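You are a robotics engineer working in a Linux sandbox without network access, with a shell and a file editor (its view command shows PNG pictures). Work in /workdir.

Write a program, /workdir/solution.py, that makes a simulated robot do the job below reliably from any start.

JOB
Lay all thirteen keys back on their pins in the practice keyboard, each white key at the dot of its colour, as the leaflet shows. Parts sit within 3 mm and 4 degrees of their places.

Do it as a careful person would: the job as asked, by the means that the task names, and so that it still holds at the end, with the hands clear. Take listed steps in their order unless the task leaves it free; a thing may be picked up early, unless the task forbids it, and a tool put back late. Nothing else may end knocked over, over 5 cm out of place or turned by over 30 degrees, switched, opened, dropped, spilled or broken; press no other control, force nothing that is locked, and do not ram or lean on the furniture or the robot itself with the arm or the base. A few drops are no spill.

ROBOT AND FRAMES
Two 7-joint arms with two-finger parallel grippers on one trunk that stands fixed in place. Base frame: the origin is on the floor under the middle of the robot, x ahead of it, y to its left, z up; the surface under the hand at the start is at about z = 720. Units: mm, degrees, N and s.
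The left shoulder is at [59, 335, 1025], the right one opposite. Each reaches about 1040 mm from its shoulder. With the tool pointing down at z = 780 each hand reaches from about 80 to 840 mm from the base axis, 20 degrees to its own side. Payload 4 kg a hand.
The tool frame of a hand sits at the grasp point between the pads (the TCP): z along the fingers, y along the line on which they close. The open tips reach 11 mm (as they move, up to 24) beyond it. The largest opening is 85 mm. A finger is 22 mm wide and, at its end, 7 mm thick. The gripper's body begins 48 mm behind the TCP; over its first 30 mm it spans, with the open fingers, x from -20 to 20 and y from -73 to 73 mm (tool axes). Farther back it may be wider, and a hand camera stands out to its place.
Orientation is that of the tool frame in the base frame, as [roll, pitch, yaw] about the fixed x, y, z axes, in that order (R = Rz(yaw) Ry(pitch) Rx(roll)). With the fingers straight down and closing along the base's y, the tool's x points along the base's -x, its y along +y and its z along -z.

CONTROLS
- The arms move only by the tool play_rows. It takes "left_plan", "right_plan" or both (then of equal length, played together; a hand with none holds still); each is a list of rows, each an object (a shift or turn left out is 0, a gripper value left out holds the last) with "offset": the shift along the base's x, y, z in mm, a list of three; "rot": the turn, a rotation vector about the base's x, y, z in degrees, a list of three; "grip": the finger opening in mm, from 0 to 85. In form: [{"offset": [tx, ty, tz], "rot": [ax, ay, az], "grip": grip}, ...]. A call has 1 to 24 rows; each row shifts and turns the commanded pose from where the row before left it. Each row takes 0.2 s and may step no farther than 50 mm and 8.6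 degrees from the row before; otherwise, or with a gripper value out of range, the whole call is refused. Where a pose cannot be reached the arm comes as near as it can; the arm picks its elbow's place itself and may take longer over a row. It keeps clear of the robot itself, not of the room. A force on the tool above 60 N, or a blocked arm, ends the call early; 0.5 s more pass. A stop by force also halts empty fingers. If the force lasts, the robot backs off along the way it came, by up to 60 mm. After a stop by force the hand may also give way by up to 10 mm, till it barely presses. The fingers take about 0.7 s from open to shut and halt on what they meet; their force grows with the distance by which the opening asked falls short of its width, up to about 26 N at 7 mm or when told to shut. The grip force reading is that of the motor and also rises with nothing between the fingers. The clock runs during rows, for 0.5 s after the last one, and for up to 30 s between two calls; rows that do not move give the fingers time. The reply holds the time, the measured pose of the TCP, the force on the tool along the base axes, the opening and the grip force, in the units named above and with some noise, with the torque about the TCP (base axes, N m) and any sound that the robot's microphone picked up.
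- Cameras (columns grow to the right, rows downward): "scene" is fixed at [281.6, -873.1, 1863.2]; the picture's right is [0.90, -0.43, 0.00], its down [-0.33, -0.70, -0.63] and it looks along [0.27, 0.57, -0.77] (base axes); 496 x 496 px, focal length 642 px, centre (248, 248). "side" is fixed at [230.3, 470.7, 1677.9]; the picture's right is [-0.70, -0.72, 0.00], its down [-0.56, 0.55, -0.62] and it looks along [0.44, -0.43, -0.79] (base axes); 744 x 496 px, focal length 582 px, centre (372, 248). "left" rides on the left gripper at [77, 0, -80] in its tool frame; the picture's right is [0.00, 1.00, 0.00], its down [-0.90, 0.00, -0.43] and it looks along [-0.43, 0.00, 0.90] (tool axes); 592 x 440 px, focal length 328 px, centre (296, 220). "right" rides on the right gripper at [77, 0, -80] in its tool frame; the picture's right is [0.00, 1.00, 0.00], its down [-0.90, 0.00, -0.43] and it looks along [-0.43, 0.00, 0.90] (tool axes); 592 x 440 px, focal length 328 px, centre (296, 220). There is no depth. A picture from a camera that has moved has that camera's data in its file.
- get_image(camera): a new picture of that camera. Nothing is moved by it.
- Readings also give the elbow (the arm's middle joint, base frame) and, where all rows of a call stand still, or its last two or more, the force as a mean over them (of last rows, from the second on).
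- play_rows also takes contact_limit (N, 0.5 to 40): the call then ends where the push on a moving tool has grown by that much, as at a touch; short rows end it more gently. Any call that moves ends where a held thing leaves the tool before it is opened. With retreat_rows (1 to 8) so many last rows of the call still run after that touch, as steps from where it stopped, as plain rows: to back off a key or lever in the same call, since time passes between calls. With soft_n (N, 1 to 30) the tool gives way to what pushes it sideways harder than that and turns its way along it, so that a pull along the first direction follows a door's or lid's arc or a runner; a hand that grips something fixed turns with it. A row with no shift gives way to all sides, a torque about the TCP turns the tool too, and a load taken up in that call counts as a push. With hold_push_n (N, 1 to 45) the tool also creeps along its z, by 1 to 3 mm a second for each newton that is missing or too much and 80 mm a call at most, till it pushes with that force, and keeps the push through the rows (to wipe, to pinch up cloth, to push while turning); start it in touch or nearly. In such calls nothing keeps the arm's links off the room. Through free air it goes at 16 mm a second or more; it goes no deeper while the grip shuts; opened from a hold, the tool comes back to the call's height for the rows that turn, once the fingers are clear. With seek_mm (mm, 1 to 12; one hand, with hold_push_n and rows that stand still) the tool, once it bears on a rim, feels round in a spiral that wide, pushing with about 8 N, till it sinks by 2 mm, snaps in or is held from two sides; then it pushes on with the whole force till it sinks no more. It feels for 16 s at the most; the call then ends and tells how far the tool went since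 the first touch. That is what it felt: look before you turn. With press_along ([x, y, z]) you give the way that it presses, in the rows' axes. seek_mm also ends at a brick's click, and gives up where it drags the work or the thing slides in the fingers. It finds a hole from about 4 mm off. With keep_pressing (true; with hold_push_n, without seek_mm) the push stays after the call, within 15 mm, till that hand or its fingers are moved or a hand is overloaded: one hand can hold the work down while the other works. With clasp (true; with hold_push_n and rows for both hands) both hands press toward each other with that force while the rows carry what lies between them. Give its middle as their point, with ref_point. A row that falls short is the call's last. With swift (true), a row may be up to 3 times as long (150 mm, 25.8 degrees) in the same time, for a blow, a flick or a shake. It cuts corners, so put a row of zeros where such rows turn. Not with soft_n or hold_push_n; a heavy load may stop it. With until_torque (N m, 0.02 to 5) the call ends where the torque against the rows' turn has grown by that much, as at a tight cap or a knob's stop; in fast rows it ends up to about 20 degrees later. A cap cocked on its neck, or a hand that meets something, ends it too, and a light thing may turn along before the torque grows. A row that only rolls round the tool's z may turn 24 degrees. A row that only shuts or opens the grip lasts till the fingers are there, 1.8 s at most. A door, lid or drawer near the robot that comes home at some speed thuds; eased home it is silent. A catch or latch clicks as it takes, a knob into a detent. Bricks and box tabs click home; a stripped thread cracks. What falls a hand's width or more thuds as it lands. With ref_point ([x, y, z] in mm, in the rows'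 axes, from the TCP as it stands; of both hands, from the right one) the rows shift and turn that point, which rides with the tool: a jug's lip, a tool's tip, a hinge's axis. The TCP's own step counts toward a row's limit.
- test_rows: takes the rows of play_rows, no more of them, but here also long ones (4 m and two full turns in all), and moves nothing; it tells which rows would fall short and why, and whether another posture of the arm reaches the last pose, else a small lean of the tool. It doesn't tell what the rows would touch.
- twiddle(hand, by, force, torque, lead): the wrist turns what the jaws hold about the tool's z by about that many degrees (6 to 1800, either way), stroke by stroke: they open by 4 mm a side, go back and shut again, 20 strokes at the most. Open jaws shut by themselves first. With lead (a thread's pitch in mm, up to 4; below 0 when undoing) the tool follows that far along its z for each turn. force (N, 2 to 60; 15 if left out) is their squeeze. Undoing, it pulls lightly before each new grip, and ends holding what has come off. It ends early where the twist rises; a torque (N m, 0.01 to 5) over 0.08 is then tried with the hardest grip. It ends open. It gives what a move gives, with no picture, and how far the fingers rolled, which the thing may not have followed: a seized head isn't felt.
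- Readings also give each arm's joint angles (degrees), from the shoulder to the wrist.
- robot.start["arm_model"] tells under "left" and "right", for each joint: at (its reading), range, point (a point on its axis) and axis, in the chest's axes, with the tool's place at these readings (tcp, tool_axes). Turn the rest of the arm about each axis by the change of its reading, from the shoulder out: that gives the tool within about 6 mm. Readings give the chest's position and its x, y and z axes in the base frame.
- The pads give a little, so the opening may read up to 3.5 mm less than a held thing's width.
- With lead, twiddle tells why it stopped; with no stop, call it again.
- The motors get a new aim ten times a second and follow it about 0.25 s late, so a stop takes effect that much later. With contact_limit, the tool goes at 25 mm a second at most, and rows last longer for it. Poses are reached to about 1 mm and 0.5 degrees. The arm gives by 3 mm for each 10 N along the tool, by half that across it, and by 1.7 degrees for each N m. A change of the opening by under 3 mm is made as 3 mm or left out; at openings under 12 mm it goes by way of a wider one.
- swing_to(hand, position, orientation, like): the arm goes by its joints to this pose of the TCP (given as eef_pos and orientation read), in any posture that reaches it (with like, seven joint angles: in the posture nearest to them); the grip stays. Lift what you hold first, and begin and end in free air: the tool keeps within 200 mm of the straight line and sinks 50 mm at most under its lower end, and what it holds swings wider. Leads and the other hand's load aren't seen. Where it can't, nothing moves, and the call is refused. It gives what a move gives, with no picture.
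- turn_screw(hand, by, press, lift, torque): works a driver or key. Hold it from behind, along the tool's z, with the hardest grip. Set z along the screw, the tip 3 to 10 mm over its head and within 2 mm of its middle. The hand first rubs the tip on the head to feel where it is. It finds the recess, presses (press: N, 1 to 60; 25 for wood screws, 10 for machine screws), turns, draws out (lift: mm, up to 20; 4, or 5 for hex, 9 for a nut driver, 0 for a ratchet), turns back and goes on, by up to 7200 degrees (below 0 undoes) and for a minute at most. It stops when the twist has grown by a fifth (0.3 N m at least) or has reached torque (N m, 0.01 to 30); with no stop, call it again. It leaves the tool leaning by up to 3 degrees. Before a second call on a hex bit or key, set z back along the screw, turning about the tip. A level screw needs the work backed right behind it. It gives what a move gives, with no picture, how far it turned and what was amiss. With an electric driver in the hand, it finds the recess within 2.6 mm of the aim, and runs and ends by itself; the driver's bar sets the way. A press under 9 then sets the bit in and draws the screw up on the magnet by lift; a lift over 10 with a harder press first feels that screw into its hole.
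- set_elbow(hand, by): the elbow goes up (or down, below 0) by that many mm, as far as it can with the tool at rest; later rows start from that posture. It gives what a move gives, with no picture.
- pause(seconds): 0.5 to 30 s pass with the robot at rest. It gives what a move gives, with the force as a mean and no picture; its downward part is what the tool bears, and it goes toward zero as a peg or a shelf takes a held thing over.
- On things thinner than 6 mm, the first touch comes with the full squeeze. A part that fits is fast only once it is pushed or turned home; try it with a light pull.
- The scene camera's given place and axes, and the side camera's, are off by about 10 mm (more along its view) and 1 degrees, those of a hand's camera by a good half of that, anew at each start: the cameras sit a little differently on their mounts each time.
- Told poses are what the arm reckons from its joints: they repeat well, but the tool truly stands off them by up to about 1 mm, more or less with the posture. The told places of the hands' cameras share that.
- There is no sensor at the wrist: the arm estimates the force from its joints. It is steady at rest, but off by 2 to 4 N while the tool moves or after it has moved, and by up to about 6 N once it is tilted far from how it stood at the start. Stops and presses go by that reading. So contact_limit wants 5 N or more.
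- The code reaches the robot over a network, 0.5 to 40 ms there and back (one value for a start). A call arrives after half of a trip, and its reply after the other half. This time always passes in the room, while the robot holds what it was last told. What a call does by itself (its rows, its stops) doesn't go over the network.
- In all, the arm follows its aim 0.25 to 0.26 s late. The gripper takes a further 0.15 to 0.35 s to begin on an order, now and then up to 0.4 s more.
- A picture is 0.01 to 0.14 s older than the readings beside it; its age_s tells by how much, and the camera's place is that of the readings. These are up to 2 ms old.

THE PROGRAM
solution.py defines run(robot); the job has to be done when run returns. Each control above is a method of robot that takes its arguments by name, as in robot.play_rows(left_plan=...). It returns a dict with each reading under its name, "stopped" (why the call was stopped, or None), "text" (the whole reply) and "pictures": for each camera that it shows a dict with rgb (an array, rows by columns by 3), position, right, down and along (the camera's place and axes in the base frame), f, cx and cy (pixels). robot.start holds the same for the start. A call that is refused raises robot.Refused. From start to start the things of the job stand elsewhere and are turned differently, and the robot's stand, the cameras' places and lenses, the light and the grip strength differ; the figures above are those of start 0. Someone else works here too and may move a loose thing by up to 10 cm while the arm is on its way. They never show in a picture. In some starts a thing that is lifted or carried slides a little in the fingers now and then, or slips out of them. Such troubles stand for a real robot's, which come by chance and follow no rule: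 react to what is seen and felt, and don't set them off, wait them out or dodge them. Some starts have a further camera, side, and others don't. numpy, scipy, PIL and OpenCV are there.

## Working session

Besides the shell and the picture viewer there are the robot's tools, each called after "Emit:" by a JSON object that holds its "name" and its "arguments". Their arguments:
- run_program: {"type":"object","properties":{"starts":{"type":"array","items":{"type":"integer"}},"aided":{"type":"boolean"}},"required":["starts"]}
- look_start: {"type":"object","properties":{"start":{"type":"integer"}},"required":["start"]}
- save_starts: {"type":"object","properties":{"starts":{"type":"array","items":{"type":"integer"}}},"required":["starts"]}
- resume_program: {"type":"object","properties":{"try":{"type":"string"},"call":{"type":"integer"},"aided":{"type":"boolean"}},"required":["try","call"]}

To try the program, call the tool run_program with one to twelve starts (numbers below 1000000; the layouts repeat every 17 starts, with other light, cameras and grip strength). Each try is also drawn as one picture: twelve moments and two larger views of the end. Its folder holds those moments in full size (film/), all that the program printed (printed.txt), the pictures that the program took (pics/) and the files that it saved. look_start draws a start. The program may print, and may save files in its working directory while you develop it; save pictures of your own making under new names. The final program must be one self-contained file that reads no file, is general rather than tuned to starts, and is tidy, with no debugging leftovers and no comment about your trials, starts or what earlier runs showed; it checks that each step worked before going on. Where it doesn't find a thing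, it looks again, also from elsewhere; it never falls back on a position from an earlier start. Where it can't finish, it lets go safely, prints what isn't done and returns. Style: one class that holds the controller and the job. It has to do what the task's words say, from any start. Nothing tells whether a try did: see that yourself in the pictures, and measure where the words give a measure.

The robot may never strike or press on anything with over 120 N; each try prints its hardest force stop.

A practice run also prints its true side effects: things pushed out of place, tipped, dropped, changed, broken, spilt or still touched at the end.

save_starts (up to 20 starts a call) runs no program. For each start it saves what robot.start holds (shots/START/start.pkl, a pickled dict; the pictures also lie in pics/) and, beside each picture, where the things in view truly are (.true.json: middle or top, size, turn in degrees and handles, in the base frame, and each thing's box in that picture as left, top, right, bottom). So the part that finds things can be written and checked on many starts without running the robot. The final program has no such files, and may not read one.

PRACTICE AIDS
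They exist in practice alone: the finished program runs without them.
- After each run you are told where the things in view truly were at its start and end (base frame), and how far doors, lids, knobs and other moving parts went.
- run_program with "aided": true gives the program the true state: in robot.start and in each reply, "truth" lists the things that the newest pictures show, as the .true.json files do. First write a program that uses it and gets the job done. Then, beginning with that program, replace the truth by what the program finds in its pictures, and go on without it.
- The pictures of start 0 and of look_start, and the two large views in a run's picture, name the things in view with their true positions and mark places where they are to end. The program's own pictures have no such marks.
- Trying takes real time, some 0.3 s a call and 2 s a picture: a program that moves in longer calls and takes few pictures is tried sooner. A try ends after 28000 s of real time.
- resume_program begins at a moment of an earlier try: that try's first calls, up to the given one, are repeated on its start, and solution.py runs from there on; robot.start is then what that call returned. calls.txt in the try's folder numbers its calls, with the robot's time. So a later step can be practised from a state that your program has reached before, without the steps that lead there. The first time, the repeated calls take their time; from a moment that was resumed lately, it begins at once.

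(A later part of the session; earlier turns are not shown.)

```bash
cd /workdir && sed -n 1,470p src/c_job.py
```

```text
# ---------------------------------------------------------------- grasps

def hand_pose(tip, heading, lean):
    """The tool with its fingertips at tip, its camera towards heading, its fingers leaning that way."""
    return pose(*tip, heading, -lean, 180) @ pose(z=-FINGER_TIP)


@cache
def finger_skin(opening):
    """Points on the outside of both fingers and their links, in the tool's axes."""
    inner, across = opening / 2, np.linspace(-FINGER_HALF, FINGER_HALF, 9)
    sides, back = [-FINGER_HALF, FINGER_HALF], FINGER_TIP - np.arange(3, 42, 3)
    one = np.vstack([lattice(across, inner + np.array([0, 4, 8]), [FINGER_TIP]),
                     lattice(sides, inner + np.array([0, 4, 8]), back),
                     lattice(across, inner + np.array([11, 15]), [FINGER_TIP - 5]),
                     lattice(sides, inner + np.array([11, 15]), back[1:]),
                     lattice(sides, inner + np.array([19, 23]), back[6:]),
                     lattice([-18, 0, 18], np.arange(inner, 72, 5), [FINGER_TIP - 52])])
    return np.vstack([one, one * (1, -1, 1)])


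@cache
def hand_skin(opening):
    """The same for the whole hand, with its camera and the wrist."""
    ring = np.exp(2j * np.pi * np.arange(24) / 24)
    rings = [np.c_[radius * ring.real, radius * ring.imag, np.full(24, -back)]
             for back in range(96, 330, 9) for radius in [38 if back < 255 else 57]]
    return np.vstack([finger_skin(opening), lattice([-20, 20], span(60, 6), range(-96, -20, 6)), *rings,
                      lattice(range(65, 91, 5), span(24, 6), [-80]), lattice([72], span(48, 8), [-135])])


def relief(things, floor=TABLE):
    """A map of how high the things stand over the floor, a millimetre to the cell, widened for safety."""
    points = np.vstack([carried(item.pose, item.shape.tops) for item in things])
    corner = np.floor(points[:, :2].min(0)) - 5
    cells = np.round(points[:, :2] - corner).astype(int)
    heights = np.full(cells.max(0) + 6, floor, np.float32)
    np.maximum.at(heights, tuple(cells.T), points[:, 2].astype(np.float32))
    margin = np.sum(lattice(span(2, 1), span(2, 1)) ** 2, axis=1).reshape(5, 5) <= 4
    return Record(corner=corner, heights=cv2.dilate(heights, margin.astype(np.uint8)))


def lift_to_clear(points, ground):
    """How far each set of points must rise to stand above a relief (below 0: its room)."""
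    cells = np.round(points[..., :2] - ground.corner).astype(int).clip(0, np.array(ground.heights.shape) - 1)
    return np.max(ground.heights[cells[..., 0], cells[..., 1]] - points[..., 2], axis=-1)


@cache
def side_grasps(kind, quarter):
    """The ways to hold a key by its sides. Those that keep a slot in the camera's sight serve to lay it."""
    shape, grasps = key_shape(kind, quarter), []
    for (x0, y0, z0), (x1, y1, z1) in shape.grips:
        places = np.arange(x0 + (3 if x0 == shape.front else 15), x1 - (2 if x1 == shape.tail else 13), 4)
        for x, lean, way, depth in product(places, range(0, 46, 5), (1, -1), (min(15, z1 - z0 - 2.5), 8)):
            if not shape.front < x + 45 * way < shape.tail + 15:
                continue
            tip = (x, (y0 + y1) / 2, z1 - depth + FINGER_HALF * np.sin(np.radians(lean)))
            cost = 0.08 * abs(x - 15) + 0.1 * abs(lean - 15) + 1.6 * (15 - depth) + 2 * (way < 0)
            sighted = -62 < x < shape.guide - 18 and any(12 < way * (slot - x) < 70 + lean for slot in (0, shape.guide))
            grasps.append((hand_pose(tip, 90 - 90 * way, lean), y1 - y0, cost + 3 * (not sighted), sighted))
    return Record(**dict(zip(("tools", "widths", "costs", "sighted"), map(np.array, zip(*grasps)))))


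def rolling_grasps(shape):
    """The ways to roll a fallen key: grasp, width held, roll about its length, sidestep on the way in, cost.

    A key on its side is held by the two ends of its button, so that both fingers stay above it when
    it stands again. A key on its back is tipped onto its side first.
    """
    if shape.quarter == 2:
        return [(hand_pose((x, 0, shape.height - 7), heading, 0), shape.width, roll, 0, 0.1 * x)
                for x, heading, roll in product((24, 44), (0, 180), (-42, 42))]
    side, ways = shape.quarter - 2, []
    for slant, roll, cost in ((15, 78, 0), (10, 72, 2), (15, 72, 3), (20, 72, 6), (48, 78, 6), (55, 82, 4)):
        angle = np.radians(slant)
        z = shape.height / 2 - 5 + FINGER_HALF * np.sin(angle)
        y = shape.width / 2 + min(FINGER_HALF * np.cos(angle), (shape.height - z) / np.tan(angle))
        heading, lean = (90 * side, -slant) if slant < 45 else (-90 * side, slant)
        ways.append((hand_pose((0, side * y, z), heading, lean), 18, side * roll, 4 * side, cost))
    return ways


def pressing_poses(shape):
    """Poses of the shut hand with its fingertips on top of a key's lever, and their costs."""
    ways = lattice([-26, 26, 42], span(8, 4), range(0, 46, 15), [0, 180])
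    ways = np.vstack([ways, lattice([-26, 26, 42], span(12, 4), [0], [-90, 90])])
    tools = [hand_pose((x, y, shape.height + FINGER_HALF * np.sin(np.radians(lean))), heading, lean)
             for x, y, lean, heading in ways]
    return np.array(tools), np.abs(ways) @ (0.1, 1, 0.2, 0)


# ---------------------------------------------------------------- the job

class KeyboardJob:
    """Moves the arms, keeps track of the frame and the keys, and lays the keys one by one."""

    CARRY = PIN_TOP + 22             # a carried key's underside above the table
    HOVER = PIN_TOP + 8              # the same, right over its pins
    FULL_REACH = 724                 # from the shoulder to the wrist
    TOUCH, TUG = 8, 6                # N: the push that ends a lowering, the pull that ends a lift

    def __init__(self, robot):
        self.robot = robot
        self.reading = robot.start
        self.arms = {hand: self.read_arm(hand) for hand in HANDS}
        self.frame = None            # the frame's pose
        self.row = None              # axes along the row in which the frame and the keys lie
        self.border = None           # lines round the part of the table that they first took up
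        self.seated = ()             # places whose keys sit on their pins
        self.loose = []              # the other keys, as last seen
        self.origin = None           # where the key in hand was taken from
        self.trail = None            # where the key that was last handled should be
        self.lost = 0                # how many keys a whole survey did not find
        self.failures = 0            # since the last key was seated; a detour counts as part of one
        self.chance = np.random.default_rng(0)
        self.drops = {}

    # ------------------------------------------------------------ the arms

    def read_arm(self, hand):
        start = self.robot.start
        model = start["arm_model"][hand]
        joints = np.array(model["point"])
        shoulder = np.array([*joints[0, :2], joints[1, 2]])
        tool = self.measured(hand)
        return Record(shoulder=shoulder @ np.array(start["chest axes"]) + start["chest position"],
                      upper=np.linalg.norm(joints[3] - joints[1]), fore=np.linalg.norm(joints[5] - joints[3]),
                      wrist=np.linalg.norm(model["tcp"] - joints[5]), sense=np.sign(model["axis"][0][2]),
                      mount=inverse(tool) @ camera_pose(start["pictures"][hand]), mount_error=None,
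                      aim=tool, parked=False, held=None)

    def measured(self, hand):
        roll, pitch, yaw = self.reading[f"{hand}_orientation"]
        return pose(*self.reading[f"{hand}_eef_pos"], yaw, pitch, roll)

    def opening(self, hand):
        return self.reading[f"{hand}_gripper_width"]

    def wrist_offset(self, hand, tools):
        """From the shoulder to the wrist, for one pose of the tool or many."""
        arm = self.arms[hand]
        return tools[..., :3, 3] - arm.wrist * tools[..., :3, 2] - arm.shoulder

    def twist(self, hand, tools):
        """How far the hand's camera side is turned away from the arm's own direction."""
        return wrapped(bearing(tools[..., :2, 0].T) - bearing(self.wrist_offset(hand, tools).T))

    def strain(self, hand, tools):
        """A cost for poses near the end of the arm's reach or its wrist's turn; endless beyond, or across the chest."""
        offset = self.wrist_offset(hand, tools)
        reach, twist = np.linalg.norm(offset, axis=-1), np.abs(self.twist(hand, tools))
        across = -np.sign(self.arms[hand].shoulder[1]) * bearing(offset.T)
        cost = 0.25 * np.maximum(reach - 690, 0) + 0.05 * np.maximum(340 - reach, 0) + 0.1 * np.maximum(twist - 140, 0)
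        return np.where((reach < self.FULL_REACH) & (reach > 290) & (twist < 176) & (across < 74), cost, np.inf)

    def posture(self, hand, tool):
        """The joint angles that reach the pose with the elbow up."""
        arm, offset = self.arms[hand], self.wrist_offset(hand, tool)
        reach = min(np.linalg.norm(offset), self.FULL_REACH)
        inner = np.arccos((arm.upper ** 2 + reach ** 2 - arm.fore ** 2) / (2 * arm.upper * reach))
        bend = np.degrees(np.arccos((reach ** 2 - arm.upper ** 2 - arm.fore ** 2) / (2 * arm.upper * arm.fore)))
        swing, lift = bearing(offset), np.degrees(np.arccos(unit(offset)[2]) - inner)
        rest = (inverse(pose(yaw=swing, pitch=lift + bend)) @ tool @ pose(yaw=180))[:3, :3]
        roll, flex, spin = Rotation.from_matrix(rest).as_euler("ZYZ", degrees=True)
        if abs(roll) > 90:
            roll, flex, spin = wrapped(roll + 180), -flex, wrapped(spin + 180)
        return [float(angle) for angle in
                (arm.sense * swing, lift, 0, bend, -arm.sense * roll, flex, -arm.sense * spin)]

    def path(self, hand, start, goal, pace):
        """Poses one row apart. The wrist goes straight and turns the way that its joint allows."""
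        arm = self.arms[hand]
        wrists = self.wrist_offset(hand, np.array([start, goal]))
        turn = (self.twist(hand, goal) - self.twist(hand, start) + wrapped(bearing(wrists[1]) - bearing(wrists[0])))
        tilt = step_between(start, pose(yaw=-turn) @ goal) * (0, 0, 0, 1, 1, 1)
        angle = abs(turn) + np.linalg.norm(tilt)
        if np.linalg.norm(step_between(start, goal)[3:]) < 10:
            turn, tilt = 0, step_between(start, goal) * (0, 0, 0, 1, 1, 1)
            angle = np.linalg.norm(tilt)
        lever = arm.wrist * np.radians(np.linalg.norm(tilt) + abs(turn) * np.linalg.norm(start[:2, 2]))
        length = np.linalg.norm(goal[:3, 3] - start[:3, 3]) + (lever if angle > 10 else 0)
        count = int(max(length / pace, angle / 7)) + 1
        poses = []
        for share in np.arange(1, count + 1) / count:
            tool = pose(yaw=share * turn) @ nudged(start, share * tilt)
            tool[:3, 3] = arm.shoulder + wrists[0] + share * (wrists[1] - wrists[0]) + arm.wrist * tool[:3, 2]
            poses.append(at_height(tool, start[2, 3] + share * (goal[2, 3] - start[2, 3])))
        return poses

    @staticmethod
    def rows(poses):
        return [{"offset": (after[:3, 3] - before[:3, 3]).tolist(),
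                 "rot": Rotation.from_matrix(after[:3, :3] @ before[:3, :3].T).as_rotvec(degrees=True).tolist()}
                for before, after in zip(poses, poses[1:])]

    def move(self, hand, *goals, pace=40, grip=None, feel=0):
        """Goes through the goals, and tells whether it got to the last. With feel, a force of that size stops it."""
        arm = self.arms[hand]
        arm.parked = False
        poses = [arm.aim]
        for goal in goals:
            poses += self.path(hand, poses[-1], goal, 5 if feel else pace)
        poses += poses[-1:] * 2
        rows = self.rows(poses)
        if grip is not None:
            rows[0]["grip"] = float(grip)
        limit = {"contact_limit": feel} if feel else {}
        for first in range(0, len(rows), 24):
            self.reading = self.robot.play_rows(**{f"{hand}_plan": rows[first:first + 24]}, **limit)
            arm.aim = poses[min(first + 24, len(rows))]
            miss = step_between(arm.aim, self.measured(hand))
            if self.reading["stopped"] or np.linalg.norm(miss[:3]) > 6 or np.linalg.norm(miss[3:]) > 3:
                arm.aim = self.measured(hand)
                return False
            arm.aim = nudged(arm.aim, 0.25 * miss)
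        return True

    def stroke(self, hand, goal):
        """Goes to the goal while pressing lightly down on what the fingertips touch."""
        arm = self.arms[hand]
        rows = self.rows([arm.aim, *self.path(hand, arm.aim, goal, 4)])
        self.reading = self.robot.play_rows(**{f"{hand}_plan": [{}] * 4 + rows},
                                            hold_push_n=self.TOUCH, press_along=[0, 0, -1])
        arm.aim = self.measured(hand)
        return not self.reading["stopped"]

    def grip(self, hand, opening):
        self.reading = self.robot.play_rows(**{f"{hand}_plan": [{"grip": float(opening)}, {}, {}]})

    def swing(self, hand, tool):
        """Takes the arm to the pose by its joints, with the elbow up."""
        try:
            self.reading = self.robot.swing_to(hand=hand, position=tool[:3, 3].tolist(),
                                               orientation=angles_of(tool).tolist(), like=self.posture(hand, tool))
        except self.robot.Refused:
            return False
        self.arms[hand].aim = self.measured(hand)
        return not self.reading["stopped"]

    def in_reach(self, hand, tool, reach=695):
        """The pose, shifted towards the shoulder or away from it as far as the arm needs."""
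        offset, tool = self.wrist_offset(hand, tool), tool.copy()
        rooms = np.sqrt(np.maximum(np.square([300, reach]) - offset[2] ** 2, 1))
        tool[:2, 3] += unit(offset[:2]) * np.clip(np.linalg.norm(offset[:2]), *rooms) - offset[:2]
        return tool

    def cramped(self, hand):
        """Whether the elbow or the wrist has wandered far from the posture for this pose."""
        angles = self.reading[f"{hand}_joint angles"]
        return abs(angles[2]) > 55 or abs(angles[4]) > 120

    def travel(self, hand, goal, grip=None):
        """Takes the empty hand up, over everything on the table, and down to the goal."""
        self.park(HANDS[1 - HANDS.index(hand)])
        arm = self.arms[hand]
        safe = TABLE + PIN_TOP + 70
        for _ in range(2):
            rise, sink = (at_height(tool, max(tool[2, 3], safe)) for tool in (arm.aim, goal))
            if self.move(hand, self.in_reach(hand, rise, self.FULL_REACH), sink, goal, grip=grip) and not self.cramped(hand):
                return True
            self.move(hand, self.in_reach(hand, at_height(arm.aim, max(arm.aim[2, 3], safe + 60)), 650))
            self.swing(hand, self.in_reach(hand, at_height(goal, max(goal[2, 3], safe + 60)), 650))
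        return self.move(hand, goal, grip=grip)

    def park(self, hand):
        """Takes a hand out of the way to its own side, and further round if the frame lies on that side."""
        arm = self.arms[hand]
        if arm.parked:
            return
        side = np.sign(arm.shoulder[1])
        aside = 0 if self.frame is None else side * bearing(self.frame[:2, 3])
        heading = side * np.clip(2 * aside, 17, 75)
        home = hand_pose(carried(pose(*arm.shoulder[:2], TABLE + 260, heading), (360, 0, 0)), heading, 10)
        up = self.in_reach(hand, at_height(arm.aim, max(arm.aim[2, 3], TABLE + 200)), self.FULL_REACH)
        if abs(self.twist(hand, arm.aim)) > 90 or not self.move(hand, up, home) or self.cramped(hand):
            self.move(hand, up)
            self.swing(hand, home)
        arm.parked = True

    # ------------------------------------------------------------ looking

    def look(self, hand):
        arm = self.arms[hand]
        picture = self.robot.get_image(camera=hand)["pictures"][hand]
        told = camera_pose(picture)
        tool = told @ inverse(arm.mount)
        known = arm.mount_error is not None
        view = make_view(picture, nudged(told, arm.mount_error) if known else told,
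                         [thing(gripper_shape(self.opening(hand), 1.5 if known else 8), tool)])
        view.told, view.tool = told, tool
        return view

    def view_of(self, hand, point, height, lean=25, turn=0):
        """Looks at a point of the table with open jaws from that height, leaning as near to lean as the arm can."""
        arm = self.arms[hand]
        heading = bearing(point[:2] - arm.shoulder[:2]) + turn
        options = []
        for slant in range(-10, 46, 5):
            tool = hand_pose((0, 0, 0), heading, slant)
            camera = tool @ arm.mount
            tool[:3, 3] += (*point[:2], TABLE) + camera[:3, 2] * height / camera[2, 2] - camera[:3, 3]
            offset = self.wrist_offset(hand, tool)
            reach, ahead = np.linalg.norm(offset), offset[:2] @ unit(point[:2] - arm.shoulder[:2])
            options.append((max(reach - 695, 320 - reach, 140 - ahead, 0) * 10 + abs(slant - lean), tool))
        self.travel(hand, self.in_reach(hand, min(options, key=lambda option: option[0])[1]), grip=85)
        return self.look(hand)

    def hands_for(self, point):
        """The hands that can work at the frame, the nearest to the point first."""
        def distance(hand, to):
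            return np.linalg.norm(to[:2] - self.arms[hand].shoulder[:2])

        frame = point if self.frame is None else self.frame[:3, 3]
        nearest = min(HANDS, key=lambda hand: distance(hand, frame))
        able = [hand for hand in HANDS if hand == nearest or distance(hand, frame) < 850]
        return sorted(able, key=lambda hand: distance(hand, point))

    def effort(self, hand, key, *tools):
        """A cost for working at a key with that hand in all these poses, or in each of many sets of them."""
        return sum(self.strain(hand, tool) for tool in tools) + 40 * (hand not in self.hands_for(middle(key)))

    def keyboard(self):
        return thing(frame_shape(self.seated), self.frame)

    def over_frame(self, point):
        return np.all(np.abs(carried(inverse(self.frame), point)[:2]) < (144, 110))

    def others(self, key):
        return [other for other in self.loose if other is not key]

    def around(self, key):
        return [self.keyboard(), *self.others(key)]

    def frame_in(self, view, guess, shift, spread=ON_TABLE, others=()):
        """The frame's pose in the view, sought within shift of the guess, or None."""
        frame = thing(frame_shape(self.seated), guess)
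        frame = best_of([view], frame, level_poses(guess, shift, shift / 3, max(1.0, shift / 8)), others)
        frame = fit([view], frame, spread, others)
        return frame.pose if frame.score > 0.6 and frame.count >= 25 else None

    def locate_frame(self, hand, near):
        """Looks for the frame from above the place given, wherever in the picture it may lie."""
        known = self.arms[hand].mount_error is not None
        for _ in range(2):
            view = self.view_of(hand, near, 380)
            score, rough = find_frame(view, near, 260, 4, self.seated)
            for turn in (0, 180):
                found = self.frame_in(view, rough @ pose(yaw=turn), 12, ON_TABLE if known else (8, 8, 8, 1, 1, 4))
                if found is not None:
                    self.frame = at_height(levelled(found), TABLE)
                    return True
            if score < 0.15 or np.linalg.norm(rough[:2, 3] - near[:2]) < 40:
                break
            near = rough[:3, 3]
        return False

    def seek_frame(self):
        """Finds the frame where it last was, else from the hints of all cameras, else by a sweep round the robot."""
        if self.frame is not None and self.locate_frame(self.hands_for(self.frame[:3, 3])[0], self.frame[:3, 3]):
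            return True
        self.frame, hints = None, []
        for hand in HANDS:
            self.park(hand)
        for name in self.robot.start["pictures"]:
            if name not in HANDS:
                picture = self.robot.get_image(camera=name)["pictures"][name]
                hints.append(find_frame(make_view(picture, camera_pose(picture)), (450, 0), 750, 8, self.seated))
        places = [where[:3, 3] for score, where in sorted(hints, key=lambda hint: -hint[0]) if score > 0.2]
        places += [carried(pose(yaw=angle), (680, 0, 0)) for angle in (0, -25, 25, -50, 50)]
        return any(self.locate_frame(self.hands_for(place)[0], place)
                   for place in places if 350 < np.linalg.norm(place[:2]) < 950)

    def calibrate(self, hand):
        """Works out how the hand's camera truly sits on its mount, from five views of the frame."""
        shape, first, sights = frame_shape(self.seated), self.frame, []
        values = np.zeros(9)                 # six steps of the camera, then the frame's shift and turn

        def frame_at(values):
            return thing(shape, first @ pose(*values[6:8], 0, values[8]))

        def errors(values):
            for view, _ in sights:
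                view.camera = nudged(view.told, values[:6])
            weight = np.concatenate([edges.weight for _, edges in sights])
            return np.r_[values / (6, 6, 6, 0.7, 0.7, 0.7, 20, 20, 5), misses(sights, frame_at(values).pose) * weight]

        for height, lean, turn in ((290, 25, 0), (235, 25, 35), (215, 45, 0), (235, 25, -35), (235, 5, 0)):
            view = self.view_of(hand, first[:3, 3], height, lean, turn)
            view.camera = nudged(view.told, values[:6])
            steps = lattice(span(12, 2), span(12, 2), span(9, 3), [0], [0], span(1.5, 0.75))
            seen = best_of([view], frame_at(values), nudged(frame_at(values).pose, steps))
            seen = fit([view], seen, (4, 4, 4, 1, 1, 2))
            if seen.score > 0.6:
                sights.append((view, match_edges(view, seen, 2.5)))
                values = optimize.least_squares(errors, values, loss="soft_l1", f_scale=0.5).x
        if len(sights) < 4:
            return False
        for reach in (3, 2.5, 2):
            errors(values)
            sights = [(view, match_edges(view, frame_at(values), reach)) for view, _ in sights]
            values = optimize.least_squares(errors, values, loss="cauchy", f_scale=0.5).x
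        errors(values)
        if min(agreement(view, edges, frame_at(values).pose[None])[0] for view, edges in sights) < 0.55:
            return False
        self.arms[hand].mount_error, self.frame = values[:6], frame_at(values).pose
        return True

    def ready(self, hand):
        """Sees to it that the hand's camera is calibrated."""
        for _ in range(3):
            if self.arms[hand].mount_error is not None or self.calibrate(hand):
                return True
            self.locate_frame(hand, self.frame[:3, 3])
        return False

    def open_places(self):
        return [place for place in range(len(NOTES)) if place not in self.seated]

    def missing(self):
        """The kinds of the keys that are neither seated nor known to lie loose, once for each key."""
        kinds = [KINDS[place] for place in self.open_places()]
        for key in sorted(self.loose, key=lambda key: key.shape.quarter):
            alike = [kind for kind in kinds if (kind == BLACK) == (key.shape.kind == BLACK)]
            if alike:
                kinds.remove(key.shape.kind if key.shape.kind in alike else alike[0])
        return kinds

    def note_keys(self, view):
        """Strikes out the loose keys that are no longer where the view should show them, and enters new ones."""
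        for key in self.loose:
            seen = fit([view], as_seen(key), (1.5, 1.5, 0.5, 0.5, 0.3, 1), self.around(key))
            if seen.count > 50 and seen.score < 0.65:
                key.merit = 0
                if seen.score < (0.5 if lies_flat(key) else 0.35):
                    self.loose = self.others(key)
        done = [KINDS[place] for place in self.seated if KINDS[place] != BLACK]
        for key in find_upright_keys(view, [self.keyboard()]):
            if not self.over_frame(middle(key)) and key.shape.kind not in done:
                self.loose = distinct([*self.loose, key])

    def note_fallen_key(self, views, point, black):
        """Enters a missing black or white key if the views show one, as seated if it has fallen onto its pins."""
        kinds = sorted({kind for kind in self.missing() if (kind == BLACK) == black}, key=KINDS.index)
        known = [thing(KEYS[KINDS[place]], self.frame @ seat(place)) for place in self.seated] + self.loose
        key = kinds and find_fallen_key(views, point, kinds, known, [self.keyboard(), *self.loose])
        if not key or key.merit < (0.5 if self.lost else 0.55):
            return False
        homes = [place for place in self.open_places() if self.is_home(key, place)]
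        self.seated = tuple(sorted({*self.seated, *homes}))
        self.loose += [] if homes else [changed(squared(key), merit=key.merit)]
        return True

    def search_at(self, point, fallen=True):
        """Looks for upright keys round a point and, while keys are missing, from two more sides for fallen ones."""
        hand, views = self.hands_for(point)[0], []
        if not self.ready(hand):
            return
        outward = pose(*point, bearing(point - self.arms[hand].shoulder))
        for aside, height in ((0, 370), (70, 325), (-70, 325)):
            views.append(self.view_of(hand, carried(outward, (-35, aside, 0)), height))
            self.note_keys(views[-1])
            if not (fallen and self.missing()):
                return
        for black in (True, False):
            while self.note_fallen_key(views, point, black):
                pass
```

```bash
cd /workdir && sed -n 470,924p src/c_job.py
```

```text
    def search_near(self, point):
        """Looks at a place where something has changed, and round it while a key is missing."""
        self.search_at(point)
        for shift in ((0, 110, 0), (0, -110, 0), (90, 0, 0), (-70, 0, 0)):
            if len(self.missing()) > self.lost:
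                self.search_at(point + self.row[:3, :3] @ shift)

    def survey(self, fallen=True):
        """Looks over the table on both sides of the frame, ever further out, until no key is missing."""
        rounds = [[(0, 230), (0, 420), (0, -230), (0, -400)], [(0, 330), (0, 550), (0, -320), (0, 0)],
                  [(ahead, aside) for ahead in (140, -80) for aside in (470, 230, -230, -450)]]
        for stops in rounds:
            points = [carried(self.row, (ahead, aside, 0)) for ahead, aside in stops]
            for point in sorted(points, key=lambda point: self.arms[self.hands_for(point)[0]].parked):
                if self.missing():
                    self.search_at(point, fallen)
        self.lost = len(self.missing()) * fallen

    def take_stock(self):
        """Finds all keys, and notes the part of the table that is known to be clear of other things."""
        centre = self.frame[:3, 3]
        askew = (bearing(self.frame[:2, 0]) - bearing(centre) + 45) % 90 - 45
        self.row = pose(*centre, bearing(centre) + askew)
        self.survey(fallen=False)
        self.survey()
        taken = np.vstack([corners(item) for item in (self.keyboard(), *self.loose)])
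        self.border = spatial.ConvexHull(taken[:, :2]).equations

    def outside(self, points):
        """How far the points lie beyond that part of the table."""
        return np.max(points[..., :2] @ self.border[:, :2].T + self.border[:, 2], axis=-1)

    # ------------------------------------------------------------ planning

    def drop_height(self, place, grasps):
        """How far above its seat a key must be let go, in each grasp, for the fingers to clear its neighbours."""
        points = carried(seat(place) @ grasps, finger_skin(KEYS[KINDS[place]].width + 6))
        return np.maximum(lift_to_clear(points, relief([thing(frame_shape(self.seated), np.eye(4))], 0)) + 1.5, 1.0)

    def whim(self, size=None):
        """Small chance costs, so that what has failed is tried in another way."""
        return self.chance.uniform(0, 4 * np.clip(self.failures - 1, 0, 3), size)

    def lifted(self, key):
        """The level pose over the key that clears everything and lets no part of it sink."""
        return at_height(levelled(key.pose), max(TABLE + self.CARRY, underside_top(key) + 10))

    def plan_grasp(self, key, ground, goal, extra=0.0):
        """The best hand, grasp and opening to take the key and bring it over the goal, or None."""
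        grasps = side_grasps(key.shape.kind, key.shape.quarter)
        stops = [key.pose, self.lifted(key), at_height(goal, TABLE + self.CARRY), goal]
        costs = np.array([self.effort(hand, key, *(stop @ grasps.tools for stop in stops)) for hand in HANDS])
        costs += grasps.costs + extra + self.whim(costs.shape)
        for play in self.plays(key):
            clear = self.fingers_clear(grasps, np.isfinite(costs).any(0), key.pose, play, ground)
            if clear.any():
                hand, i = np.unravel_index(np.where(clear, costs, np.inf).argmin(), costs.shape)
                return Record(hand=HANDS[hand], grasp=grasps.tools[i], width=grasps.widths[i], play=play,
                              sidestep=0, goal=goal, cost=costs[hand, i])
        return None

    @staticmethod
    def plays(key):
        """By how much the fingers open wider than a key: where there is room, and at the least."""
        return np.array([12, 6]) + np.round(key.shape.height * np.sin(np.radians(abs(key.tilt))))

    @staticmethod
    def fingers_clear(grasps, which, where, play, ground):
        """Which of the chosen grasps of a key at that pose leave room for the fingers, open by play."""
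        clear = np.zeros(len(which), bool)
        for width in np.unique(grasps.widths[which]):
            some = which & (grasps.widths == width)
            clear[some] = lift_to_clear(carried(where @ grasps.tools[some], finger_skin(width + play)), ground) < -1
        return clear

    def plan_lay(self, key, ground, place):
        """The way to bring an upright key straight to its pins, or None."""
        situation = (place, *self.seated)
        if situation not in self.drops:
            grasps = side_grasps(KINDS[place], 0)
            self.drops[situation] = np.where(grasps.sighted, self.drop_height(place, grasps.tools), np.inf)
        drops = self.drops[situation]
        return self.plan_grasp(key, ground, self.frame @ seat(place),
                               np.where(drops < 22, drops + 2 * np.maximum(drops - 18, 0), np.inf))

    def plan_roll(self, key, ground):
        """The way to roll a fallen key towards upright where it lies, or None if there is no room or reach."""
        options, ways = [], rolling_grasps(key.shape) if lies_flat(key) else []
        for (grasp, width, roll, sidestep, cost), shift in product(ways, span(18, 6)):
            goal = put_on_table(key.shape, rolled(thing(key.shape, levelled(key.pose) @ pose(y=shift)), roll))
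            tools = np.array([key.pose @ pose(y=sidestep), goal, raised(key.pose, self.CARRY), raised(goal, 50)]) @ grasp
            points = carried(tools[:2], hand_skin(width + 8)).reshape(-1, 3)
            beyond = self.outside(points)
            if (np.any((beyond > 25) & (points[:, 2] < TABLE + 70)) or lift_to_clear(points, ground) > -0.5
                    or lift_to_clear(carried(goal, key.shape.footprint + (0, 0, 4)), ground) > 0):
                continue
            cost += abs(shift) / 6 + max(beyond.max(), 0) / 50 + self.whim()
            options += [Record(hand=hand, grasp=grasp, width=width, play=8, sidestep=sidestep, goal=goal, roll=roll,
                               cost=cost + self.effort(hand, key, *tools)) for hand in HANDS]
        return min((plan for plan in options if np.isfinite(plan.cost)), key=lambda plan: plan.cost, default=None)

    def on_clear_ground(self, shape, spots):
        """Whether a key at these poses lies, all but its very ends, on the part of the table that is known."""
        body = shape.footprint[(shape.footprint[:, 0] > shape.front + 30) & (shape.footprint[:, 0] < shape.tail - 30)]
        return self.outside(carried(spots, body)).max(-1) < 4

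    def free_spots(self, key, around):
        """Poses for the key on the clear part of the table, apart from all else; the roomiest first."""
        taken = spatial.cKDTree(np.vstack([carried(other.pose, other.shape.footprint) for other in around])[:, :2])
        steps = lattice(span(90, 30), span(640, 6), [0], [0], [0], [0, 180])
        spots = nudged(self.row, steps) @ inverse(self.row) @ at_rest(key.shape, self.row)
        spots = spots[self.on_clear_ground(key.shape, spots)]
        room = taken.query(carried(spots, key.shape.footprint)[..., :2])[0].min(1)
        costs = np.linalg.norm(spots[:, :2, 3] - key.pose[:2, 3], axis=1) / 40 - np.minimum(room, 36)
        costs += self.whim(len(spots)) - 2 * spots[:, :3, 0] @ self.frame[:3, 0]
        return [spots[i] for i in np.argsort(costs) if room[i] > 10]

    def plan_relay(self, key, around, suits):
        """The way to carry the key to a free spot that suits what is to follow, or None."""
        ground, grasps = relief(around), side_grasps(key.shape.kind, key.shape.quarter)
        clear = self.fingers_clear(grasps, np.isfinite(grasps.costs), key.pose, self.plays(key)[-1], ground)
        spots = self.free_spots(key, around)[:250] if clear.any() else ()
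        for spot in spots:
            if all(suits(thing(key.shape, spot @ pose(error, error)), ground) for error in (0, -2.5, 2.5)):
                roomy = self.fingers_clear(grasps, clear, spot, 8, ground)
                plan = self.plan_grasp(key, ground, spot, np.where(roomy, 0, np.inf))
                if plan:
                    return plan
        return None

    def plan_drag(self, key, ground):
        """The way to draw a key that cannot be gripped where it lies to where it can, or None."""
        if self.plan_grasp(key, ground, key.pose):
            return None
        tools, costs = pressing_poses(key.shape)
        shifts = lattice(span(75, 25), span(24, 8), [0])
        sideways = 16 * (key.shape.quarter % 2)      # a key that stands on a narrow face would tip over
        for shift in sorted(shifts, key=lambda shift: abs(shift[0]) / 3 + 3 * abs(abs(shift[1]) - sideways)):
            goal = pose(*levelled(key.pose)[:3, :3] @ shift) @ key.pose
            body = carried(goal, key.shape.footprint + (0, 0, 4))
            if (lift_to_clear(body, ground) > 0 or not self.on_clear_ground(key.shape, goal)
                    or not self.plan_grasp(thing(key.shape, goal), ground, goal)):
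                continue
            stops = [where @ tools for where in (raised(key.pose, self.CARRY), key.pose, goal)]
            clear = np.all([lift_to_clear(carried(stop, finger_skin(0)), ground) < -1 for stop in stops], axis=0)
            totals = [np.where(clear, costs + self.whim(len(costs)) + self.effort(hand, key, *stops), np.inf)
                      for hand in HANDS]
            hand, i = np.unravel_index(np.argmin(totals), np.shape(totals))
            if np.isfinite(totals[hand][i]):
                return Record(hand=HANDS[hand], grasp=tools[i], width=0, play=0, sidestep=0, goal=goal, cost=totals[hand][i])
        return None

    def way_for(self, key, around, action, planner):
        """The action itself if it can be done with the key where it lies, else a move that makes it possible."""
        ground = relief(around)
        for step, planning in ((action, lambda: planner(key, ground)),
                               (self.relay, lambda: self.plan_relay(key, around, planner)),
                               (self.drag, lambda: self.plan_drag(key, ground))):
            plan = planning()
            if plan:
                return step, key, plan
        return None

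    def make_room(self, key, action, planner):
        """A move of another key without which there would be a way for this one, or None."""
        for other in sorted(self.others(key), key=partial(gap_between, key)):
            way = self.way_for(key, [item for item in self.around(key) if item is not other], action, planner)
            if way:
                needed = (key, other, thing(key.shape, way[2].goal))
                plan = self.plan_relay(other, self.around(other),
                                       lambda moved, _: min(gap_between(moved, item) for item in needed) > 12)
                if plan:
                    return self.relay, other, plan
        return None

    def candidates(self, place):
        """The loose keys that may belong to a place: upright ones first, black ones from left to right."""
        kind = KINDS[place]
        way = np.sign(self.frame[:2, 1] @ self.row[:2, 1])
        keys = [key for key in self.loose if key.shape.kind == kind or key.shape.quarter and BLACK not in (kind, key.shape.kind)]
        return sorted(keys, key=lambda key: (key.shape.quarter > 0, -way * middle(key) @ self.row[:3, 1]))

    # ------------------------------------------------------------ handling a key

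    def holding(self, hand):
        """Whether a key is still between the fingers."""
        if self.opening(hand) < 6:
            self.arms[hand].held = None
        return self.arms[hand].held is not None

    def approach(self, key, plan):
        """Brings the fingers just over a key, with two looks on the way to see that it still lies there."""
        hand, around = plan.hand, self.around(key)
        above = at_height(key.pose, max(key.pose[2, 3] + 60, TABLE + self.CARRY + 10))
        if not (self.ready(hand) and self.travel(hand, above @ plan.grasp, grip=plan.width + plan.play)):
            return False
        self.loose = self.others(key)
        for height in (40, 30):
            view = self.look(hand)
            poses = level_poses(key.pose, 5, 2) @ inverse(key.pose) @ as_seen(key).pose
            seen = fit([view], best_of([view], as_seen(key), poses, around), ON_TABLE, around)
            if seen.score >= 0.65:
                key.pose = rolled(seen, -key.tilt)
            elif seen.count >= 15 and lies_flat(key):
                return False
            if not self.move(hand, raised(key.pose @ pose(y=plan.sidestep), height) @ plan.grasp, pace=25):
                return False
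        return True

    def take(self, key, plan, by_sight=True):
        """Shuts the fingers on a key, and tells by their opening, and by sight, whether they hold it as planned."""
        hand = plan.hand
        if not self.approach(key, plan):
            return False
        self.origin = key.pose
        if self.move(hand, *(key.pose @ pose(y=share * plan.sidestep) @ plan.grasp for share in (1, -0.15)), feel=self.TOUCH):
            self.grip(hand, 0)
            if abs(self.opening(hand) - plan.width) < 3.5 or not lies_flat(key) and self.opening(hand) > 8:
                x, _, z, _, pitch, _ = step_between(key.pose @ plan.grasp, self.measured(hand))
                self.arms[hand].held = thing(key.shape, inverse(nudged(plan.grasp, (x, 0, z, 0, pitch, 0))))
                if not by_sight or self.check_hold(hand, self.look(hand)) or not lies_flat(key):
                    return True
        self.let_go(hand, plan.width + plan.play)
        return False

    def let_go(self, hand, opening):
        self.grip(hand, opening)
        self.arms[hand].held = None
        self.move(hand, raised(self.arms[hand].aim, 50), pace=15)

    def bring(self, hand, *poses, **how):
        """Takes the held key through the poses, and tells whether it got there."""
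        held = self.arms[hand].held
        arrived = self.move(hand, *(where @ inverse(held.pose) for where in poses), **how)
        self.trail = middle(thing(held.shape, self.measured(hand) @ held.pose))
        return self.holding(hand) and arrived

    def in_hand(self, hand):
        arm = self.arms[hand]
        return thing(arm.held.shape, arm.aim @ arm.held.pose)

    def lift(self, hand):
        """Lifts the held key clear, its lower end first. Off the frame it goes by feel, since a pin may catch."""
        key = self.in_hand(hand)
        stops = [] if lies_flat(key) else [at_height(levelled(key.pose), underside_top(key))]
        return self.bring(hand, *stops, self.lifted(key), pace=20, feel=self.TUG * self.over_frame(middle(key)))

    def carry(self, hand, goal):
        """Brings the lifted key over the goal."""
        heights = (self.in_hand(hand).pose[2, 3], TABLE + self.CARRY)
        return self.bring(hand, *(at_height(goal, height) for height in heights), pace=30)

    def check_hold(self, hand, view):
        """Measures how far the key has slid in the fingers. False if it has tipped, or is not to be seen there."""
        held = self.arms[hand].held
        pinch = carried(inverse(held.pose), (0, 0, FINGER_TIP - 6))
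        key = thing(held_shape(held.shape, pinch), view.tool @ held.pose @ pose(*pinch))
        slides = lattice(span(15, 0.75), [0], span(6, 1), [0], span(12, 1.5), [0])
        seen = best_of([view], key, nudged(key.pose, slides), costs=np.abs(slides) @ (5, 0, 12, 0, 12, 0) / 1000)
        seen = fit([view], seen, (1.5, 0.7, 1, 0.2, 0.5, 0.5))
        if seen.score < 0.65:
            return seen.count < 15
        # One view tells the depth and the pitch too roughly to steer by.
        x, y, depth, _, pitch, yaw = step_between(key.pose, seen.pose)
        held.pose = held.pose @ pose(*pinch) @ pose(x, y, 0, yaw) @ pose(*-pinch)
        return abs(depth) < 5 and abs(pitch) < 5

    def lower(self, hand, spot):
        """Lowers the held key at the spot until it touches."""
        self.bring(hand, put_on_table(self.arms[hand].held.shape, spot), feel=self.TOUCH)

    def set_down(self, hand, spot):
        """Puts the held key on the table at the spot or, if it can't get there, down where it is."""
        width = self.opening(hand)
        arrived = self.lift(hand) and self.carry(hand, spot) and self.bring(hand, raised(spot, 40), pace=20)
        if self.holding(hand):
            self.lower(hand, spot if arrived else self.in_hand(hand).pose)
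        self.let_go(hand, width + 8)
        return arrived

    def on_pins(self, place, key):
        """Whether both pins of the place have entered the slots of a key at that pose."""
        mouths = carried(inverse(self.frame) @ key, [(0, 0, 0), (GUIDE_X - PIN_X[place], 0, 0)])
        pins = [(PIN_X[place], PIN_Y[place]), (GUIDE_X, PIN_Y[place])]
        return np.all(np.abs(mouths[:, :2] - pins) < (6, 4)) and np.all(mouths[:, 2] < (PIN_TOP - 7, GUIDE_TOP - 4))

    def lower_onto_pins(self, hand, place):
        """Lowers the held key over its two pins, and tells whether they went in."""
        arm = self.arms[hand]
        for _ in range(3):
            if not (self.lift(hand) and self.check_hold(hand, self.look(hand))
                    and self.carry(hand, self.frame @ seat(place))):
                return False
            view = self.look(hand)
            if not self.check_hold(hand, view):
                return False
            key = thing(arm.held.shape, view.tool @ arm.held.pose)
            found = self.frame_in(view, self.frame, 3, (1.5, 1.5, 0.5, 0.1, 0.1, 0.3), [key])
            drop = self.drop_height(place, inverse(arm.held.pose)[None])[0]
            if found is None or drop > 25:
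                return False
            self.frame = at_height(levelled(found), TABLE)
            goal = self.frame @ seat(place)
            if self.bring(hand, at_height(goal, TABLE + self.HOVER), pace=10):
                self.bring(hand, raised(goal, drop), feel=self.TOUCH)
            if not self.holding(hand):
                return False
            view = self.look(hand)
            if self.check_hold(hand, view) and self.on_pins(place, view.tool @ arm.held.pose):
                return True
        return False

    def is_home(self, key, place):
        error = step_between(self.frame @ seat(place), key.pose @ key.shape.roll)
        return key.shape.kind == KINDS[place] and np.all(np.abs(error) < (3, 2.5, 4, 5, 2.5, 2))

    def sits(self, view, place):
        """Whether the view shows the right key home on the pins of a place."""
        shape = KEYS[KINDS[place]]
        around = [thing(frame_shape(tuple(other for other in self.seated if other != place)), self.frame)]
        seen = fit([view], thing(shape, self.frame @ seat(place)), (0.5, 0.5, 4, 0.5, 1.5, 0.7), around)
        # Ebony against the frame's dark floor shows no outline, so only the other edges are judged.
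        edges = edges_in_sight(view, thing(some_edges(shape, ~shape.outline), seen.pose), around)
        return (len(edges.points) >= 30 and agreement(view, edges, seen.pose[None])[0] > 0.7
                and self.is_home(seen, place) and not 28 < dot_error(view, seen) < np.inf)

    def inspect(self, places):
        """Looks at the frame and keeps as seated only those of the places whose keys are seen to be home."""
        hand = min(self.hands_for(self.frame[:3, 3]), key=lambda hand: self.arms[hand].parked)
        doubtful = list(places)
        for height, aside in ((330, 0), (290, -40), (290, 40)):
            if doubtful and self.ready(hand):
                view = self.view_of(hand, carried(self.frame, (0, aside, 0)) - 35 * self.row[:3, 0], height)
                found = self.frame_in(view, self.frame, 4)
                if found is None and not self.seek_frame():
                    return False
                self.frame = self.frame if found is None else found
                doubtful = [place for place in doubtful if not self.sits(view, place)]
        self.seated = tuple(sorted({*self.seated, *places} - {*doubtful}))
        return not doubtful

    def lay(self, key, plan, place):
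        """Takes a key to its pins. One that will not go on is put back where it was."""
        hand = plan.hand
        if not self.take(key, plan):
            return False
        if self.lower_onto_pins(hand, place):
            self.let_go(hand, plan.width + 6)
        elif self.holding(hand):
            self.set_down(hand, self.origin)
            self.seek_frame()
            return False
        return self.over_frame(self.trail) and self.inspect([place])

    def relay(self, key, plan):
        """Moves a key to another spot on the table."""
        if not self.take(key, plan):
            return False
        done = self.set_down(plan.hand, plan.goal)
        if not lies_flat(key):
            self.seek_frame()
        return done

    def drag(self, key, plan):
        """Draws a key a little way over the table under the shut fingertips."""
        hand, arm = plan.hand, self.arms[plan.hand]
        shift = pose(*plan.goal[:3, 3] - key.pose[:3, 3])
        if not self.approach(key, plan):
            return False
        touched = not self.move(hand, raised(key.pose, -6) @ plan.grasp, feel=self.TOUCH)
        done = touched and self.stroke(hand, shift @ arm.aim)
        self.move(hand, raised(arm.aim, 50), pace=15)
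        return done

    def roll(self, key, plan):
        """Lifts a fallen key a little, rolls it about its length and sets it down again."""
        hand = plan.hand
        if not self.take(key, plan, by_sight=False):
            return False
        shift = plan.goal[:3, 3] - rolled(key, plan.roll)[:3, 3]
        turning = [raised(pose(*share * shift) @ rolled(key, share * plan.roll), 12) for share in np.linspace(0, 1, 14)]
        done = self.bring(hand, *turning, pace=8) and self.bring(hand, plan.goal, feel=2 * self.TOUCH)
        if self.holding(hand) and not done:
            self.lower(hand, self.in_hand(hand).pose)
        self.let_go(hand, plan.width + plan.play)
        return done

    # ------------------------------------------------------------ the whole job

    def next_action(self):
        """What to do next: a key that lies on something goes to the table; else the first open place is served."""
        for key in self.loose:
            plan = None if lies_flat(key) else self.plan_relay(key, self.around(key), lambda moved, ground: True)
            if plan:
                return self.relay, key, plan
        for place in self.open_places():
            tasks = [(key, self.roll, self.plan_roll) if key.shape.quarter else
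                     (key, partial(self.lay, place=place), partial(self.plan_lay, place=place))
                     for key in self.candidates(place)]
            for key, action, planner in tasks:
                step = self.way_for(key, self.around(key), action, planner)
                if step:
                    return step
            for task in tasks[:1]:
                step = self.make_room(*task)
                if step:
                    return step
        return None

    def act(self, action, key, plan):
        """Does one action, and looks for the key afterwards unless it has ended on its pins."""
        before, self.trail = len(self.seated), middle(key)
        done = action(key, plan)
        self.failures = 0 if len(self.seated) > before else self.failures + (0.4 if done else 1)
        if len(self.seated) == before and self.frame is not None:
            self.search_near(at_height(pose(*self.trail), TABLE)[:3, 3])
            if len(self.missing()) > self.lost:
                self.survey()

    def work(self):
        if not self.seek_frame():
            return
        self.take_stock()
        fresh_looks = 0
        for _ in range(5 * len(NOTES)):
            if len(self.seated) == len(NOTES) and self.inspect(self.seated):
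                return
            step = self.next_action() if self.frame is not None and self.failures < 10 else None
            if step:
                self.act(*step)
            elif fresh_looks < 2 and self.seek_frame():
                fresh_looks += 1
                self.inspect(range(len(NOTES)))
                self.loose, self.failures = [], self.failures // 2
                self.survey()
            else:
                return

    def run(self):
        try:
            self.work()
        except self.robot.Refused as refusal:
            print(f"The robot refused a move: {refusal}")
        finally:
            for hand in HANDS:
                if self.holding(hand):
                    self.set_down(hand, self.origin)
                self.park(hand)
            left = ", ".join(NOTES[place] for place in self.open_places())
            print(f"Not laid on their pins: {left}" if left else "All thirteen keys sit on their pins.")


def run(robot):
    KeyboardJob(robot).run()
```

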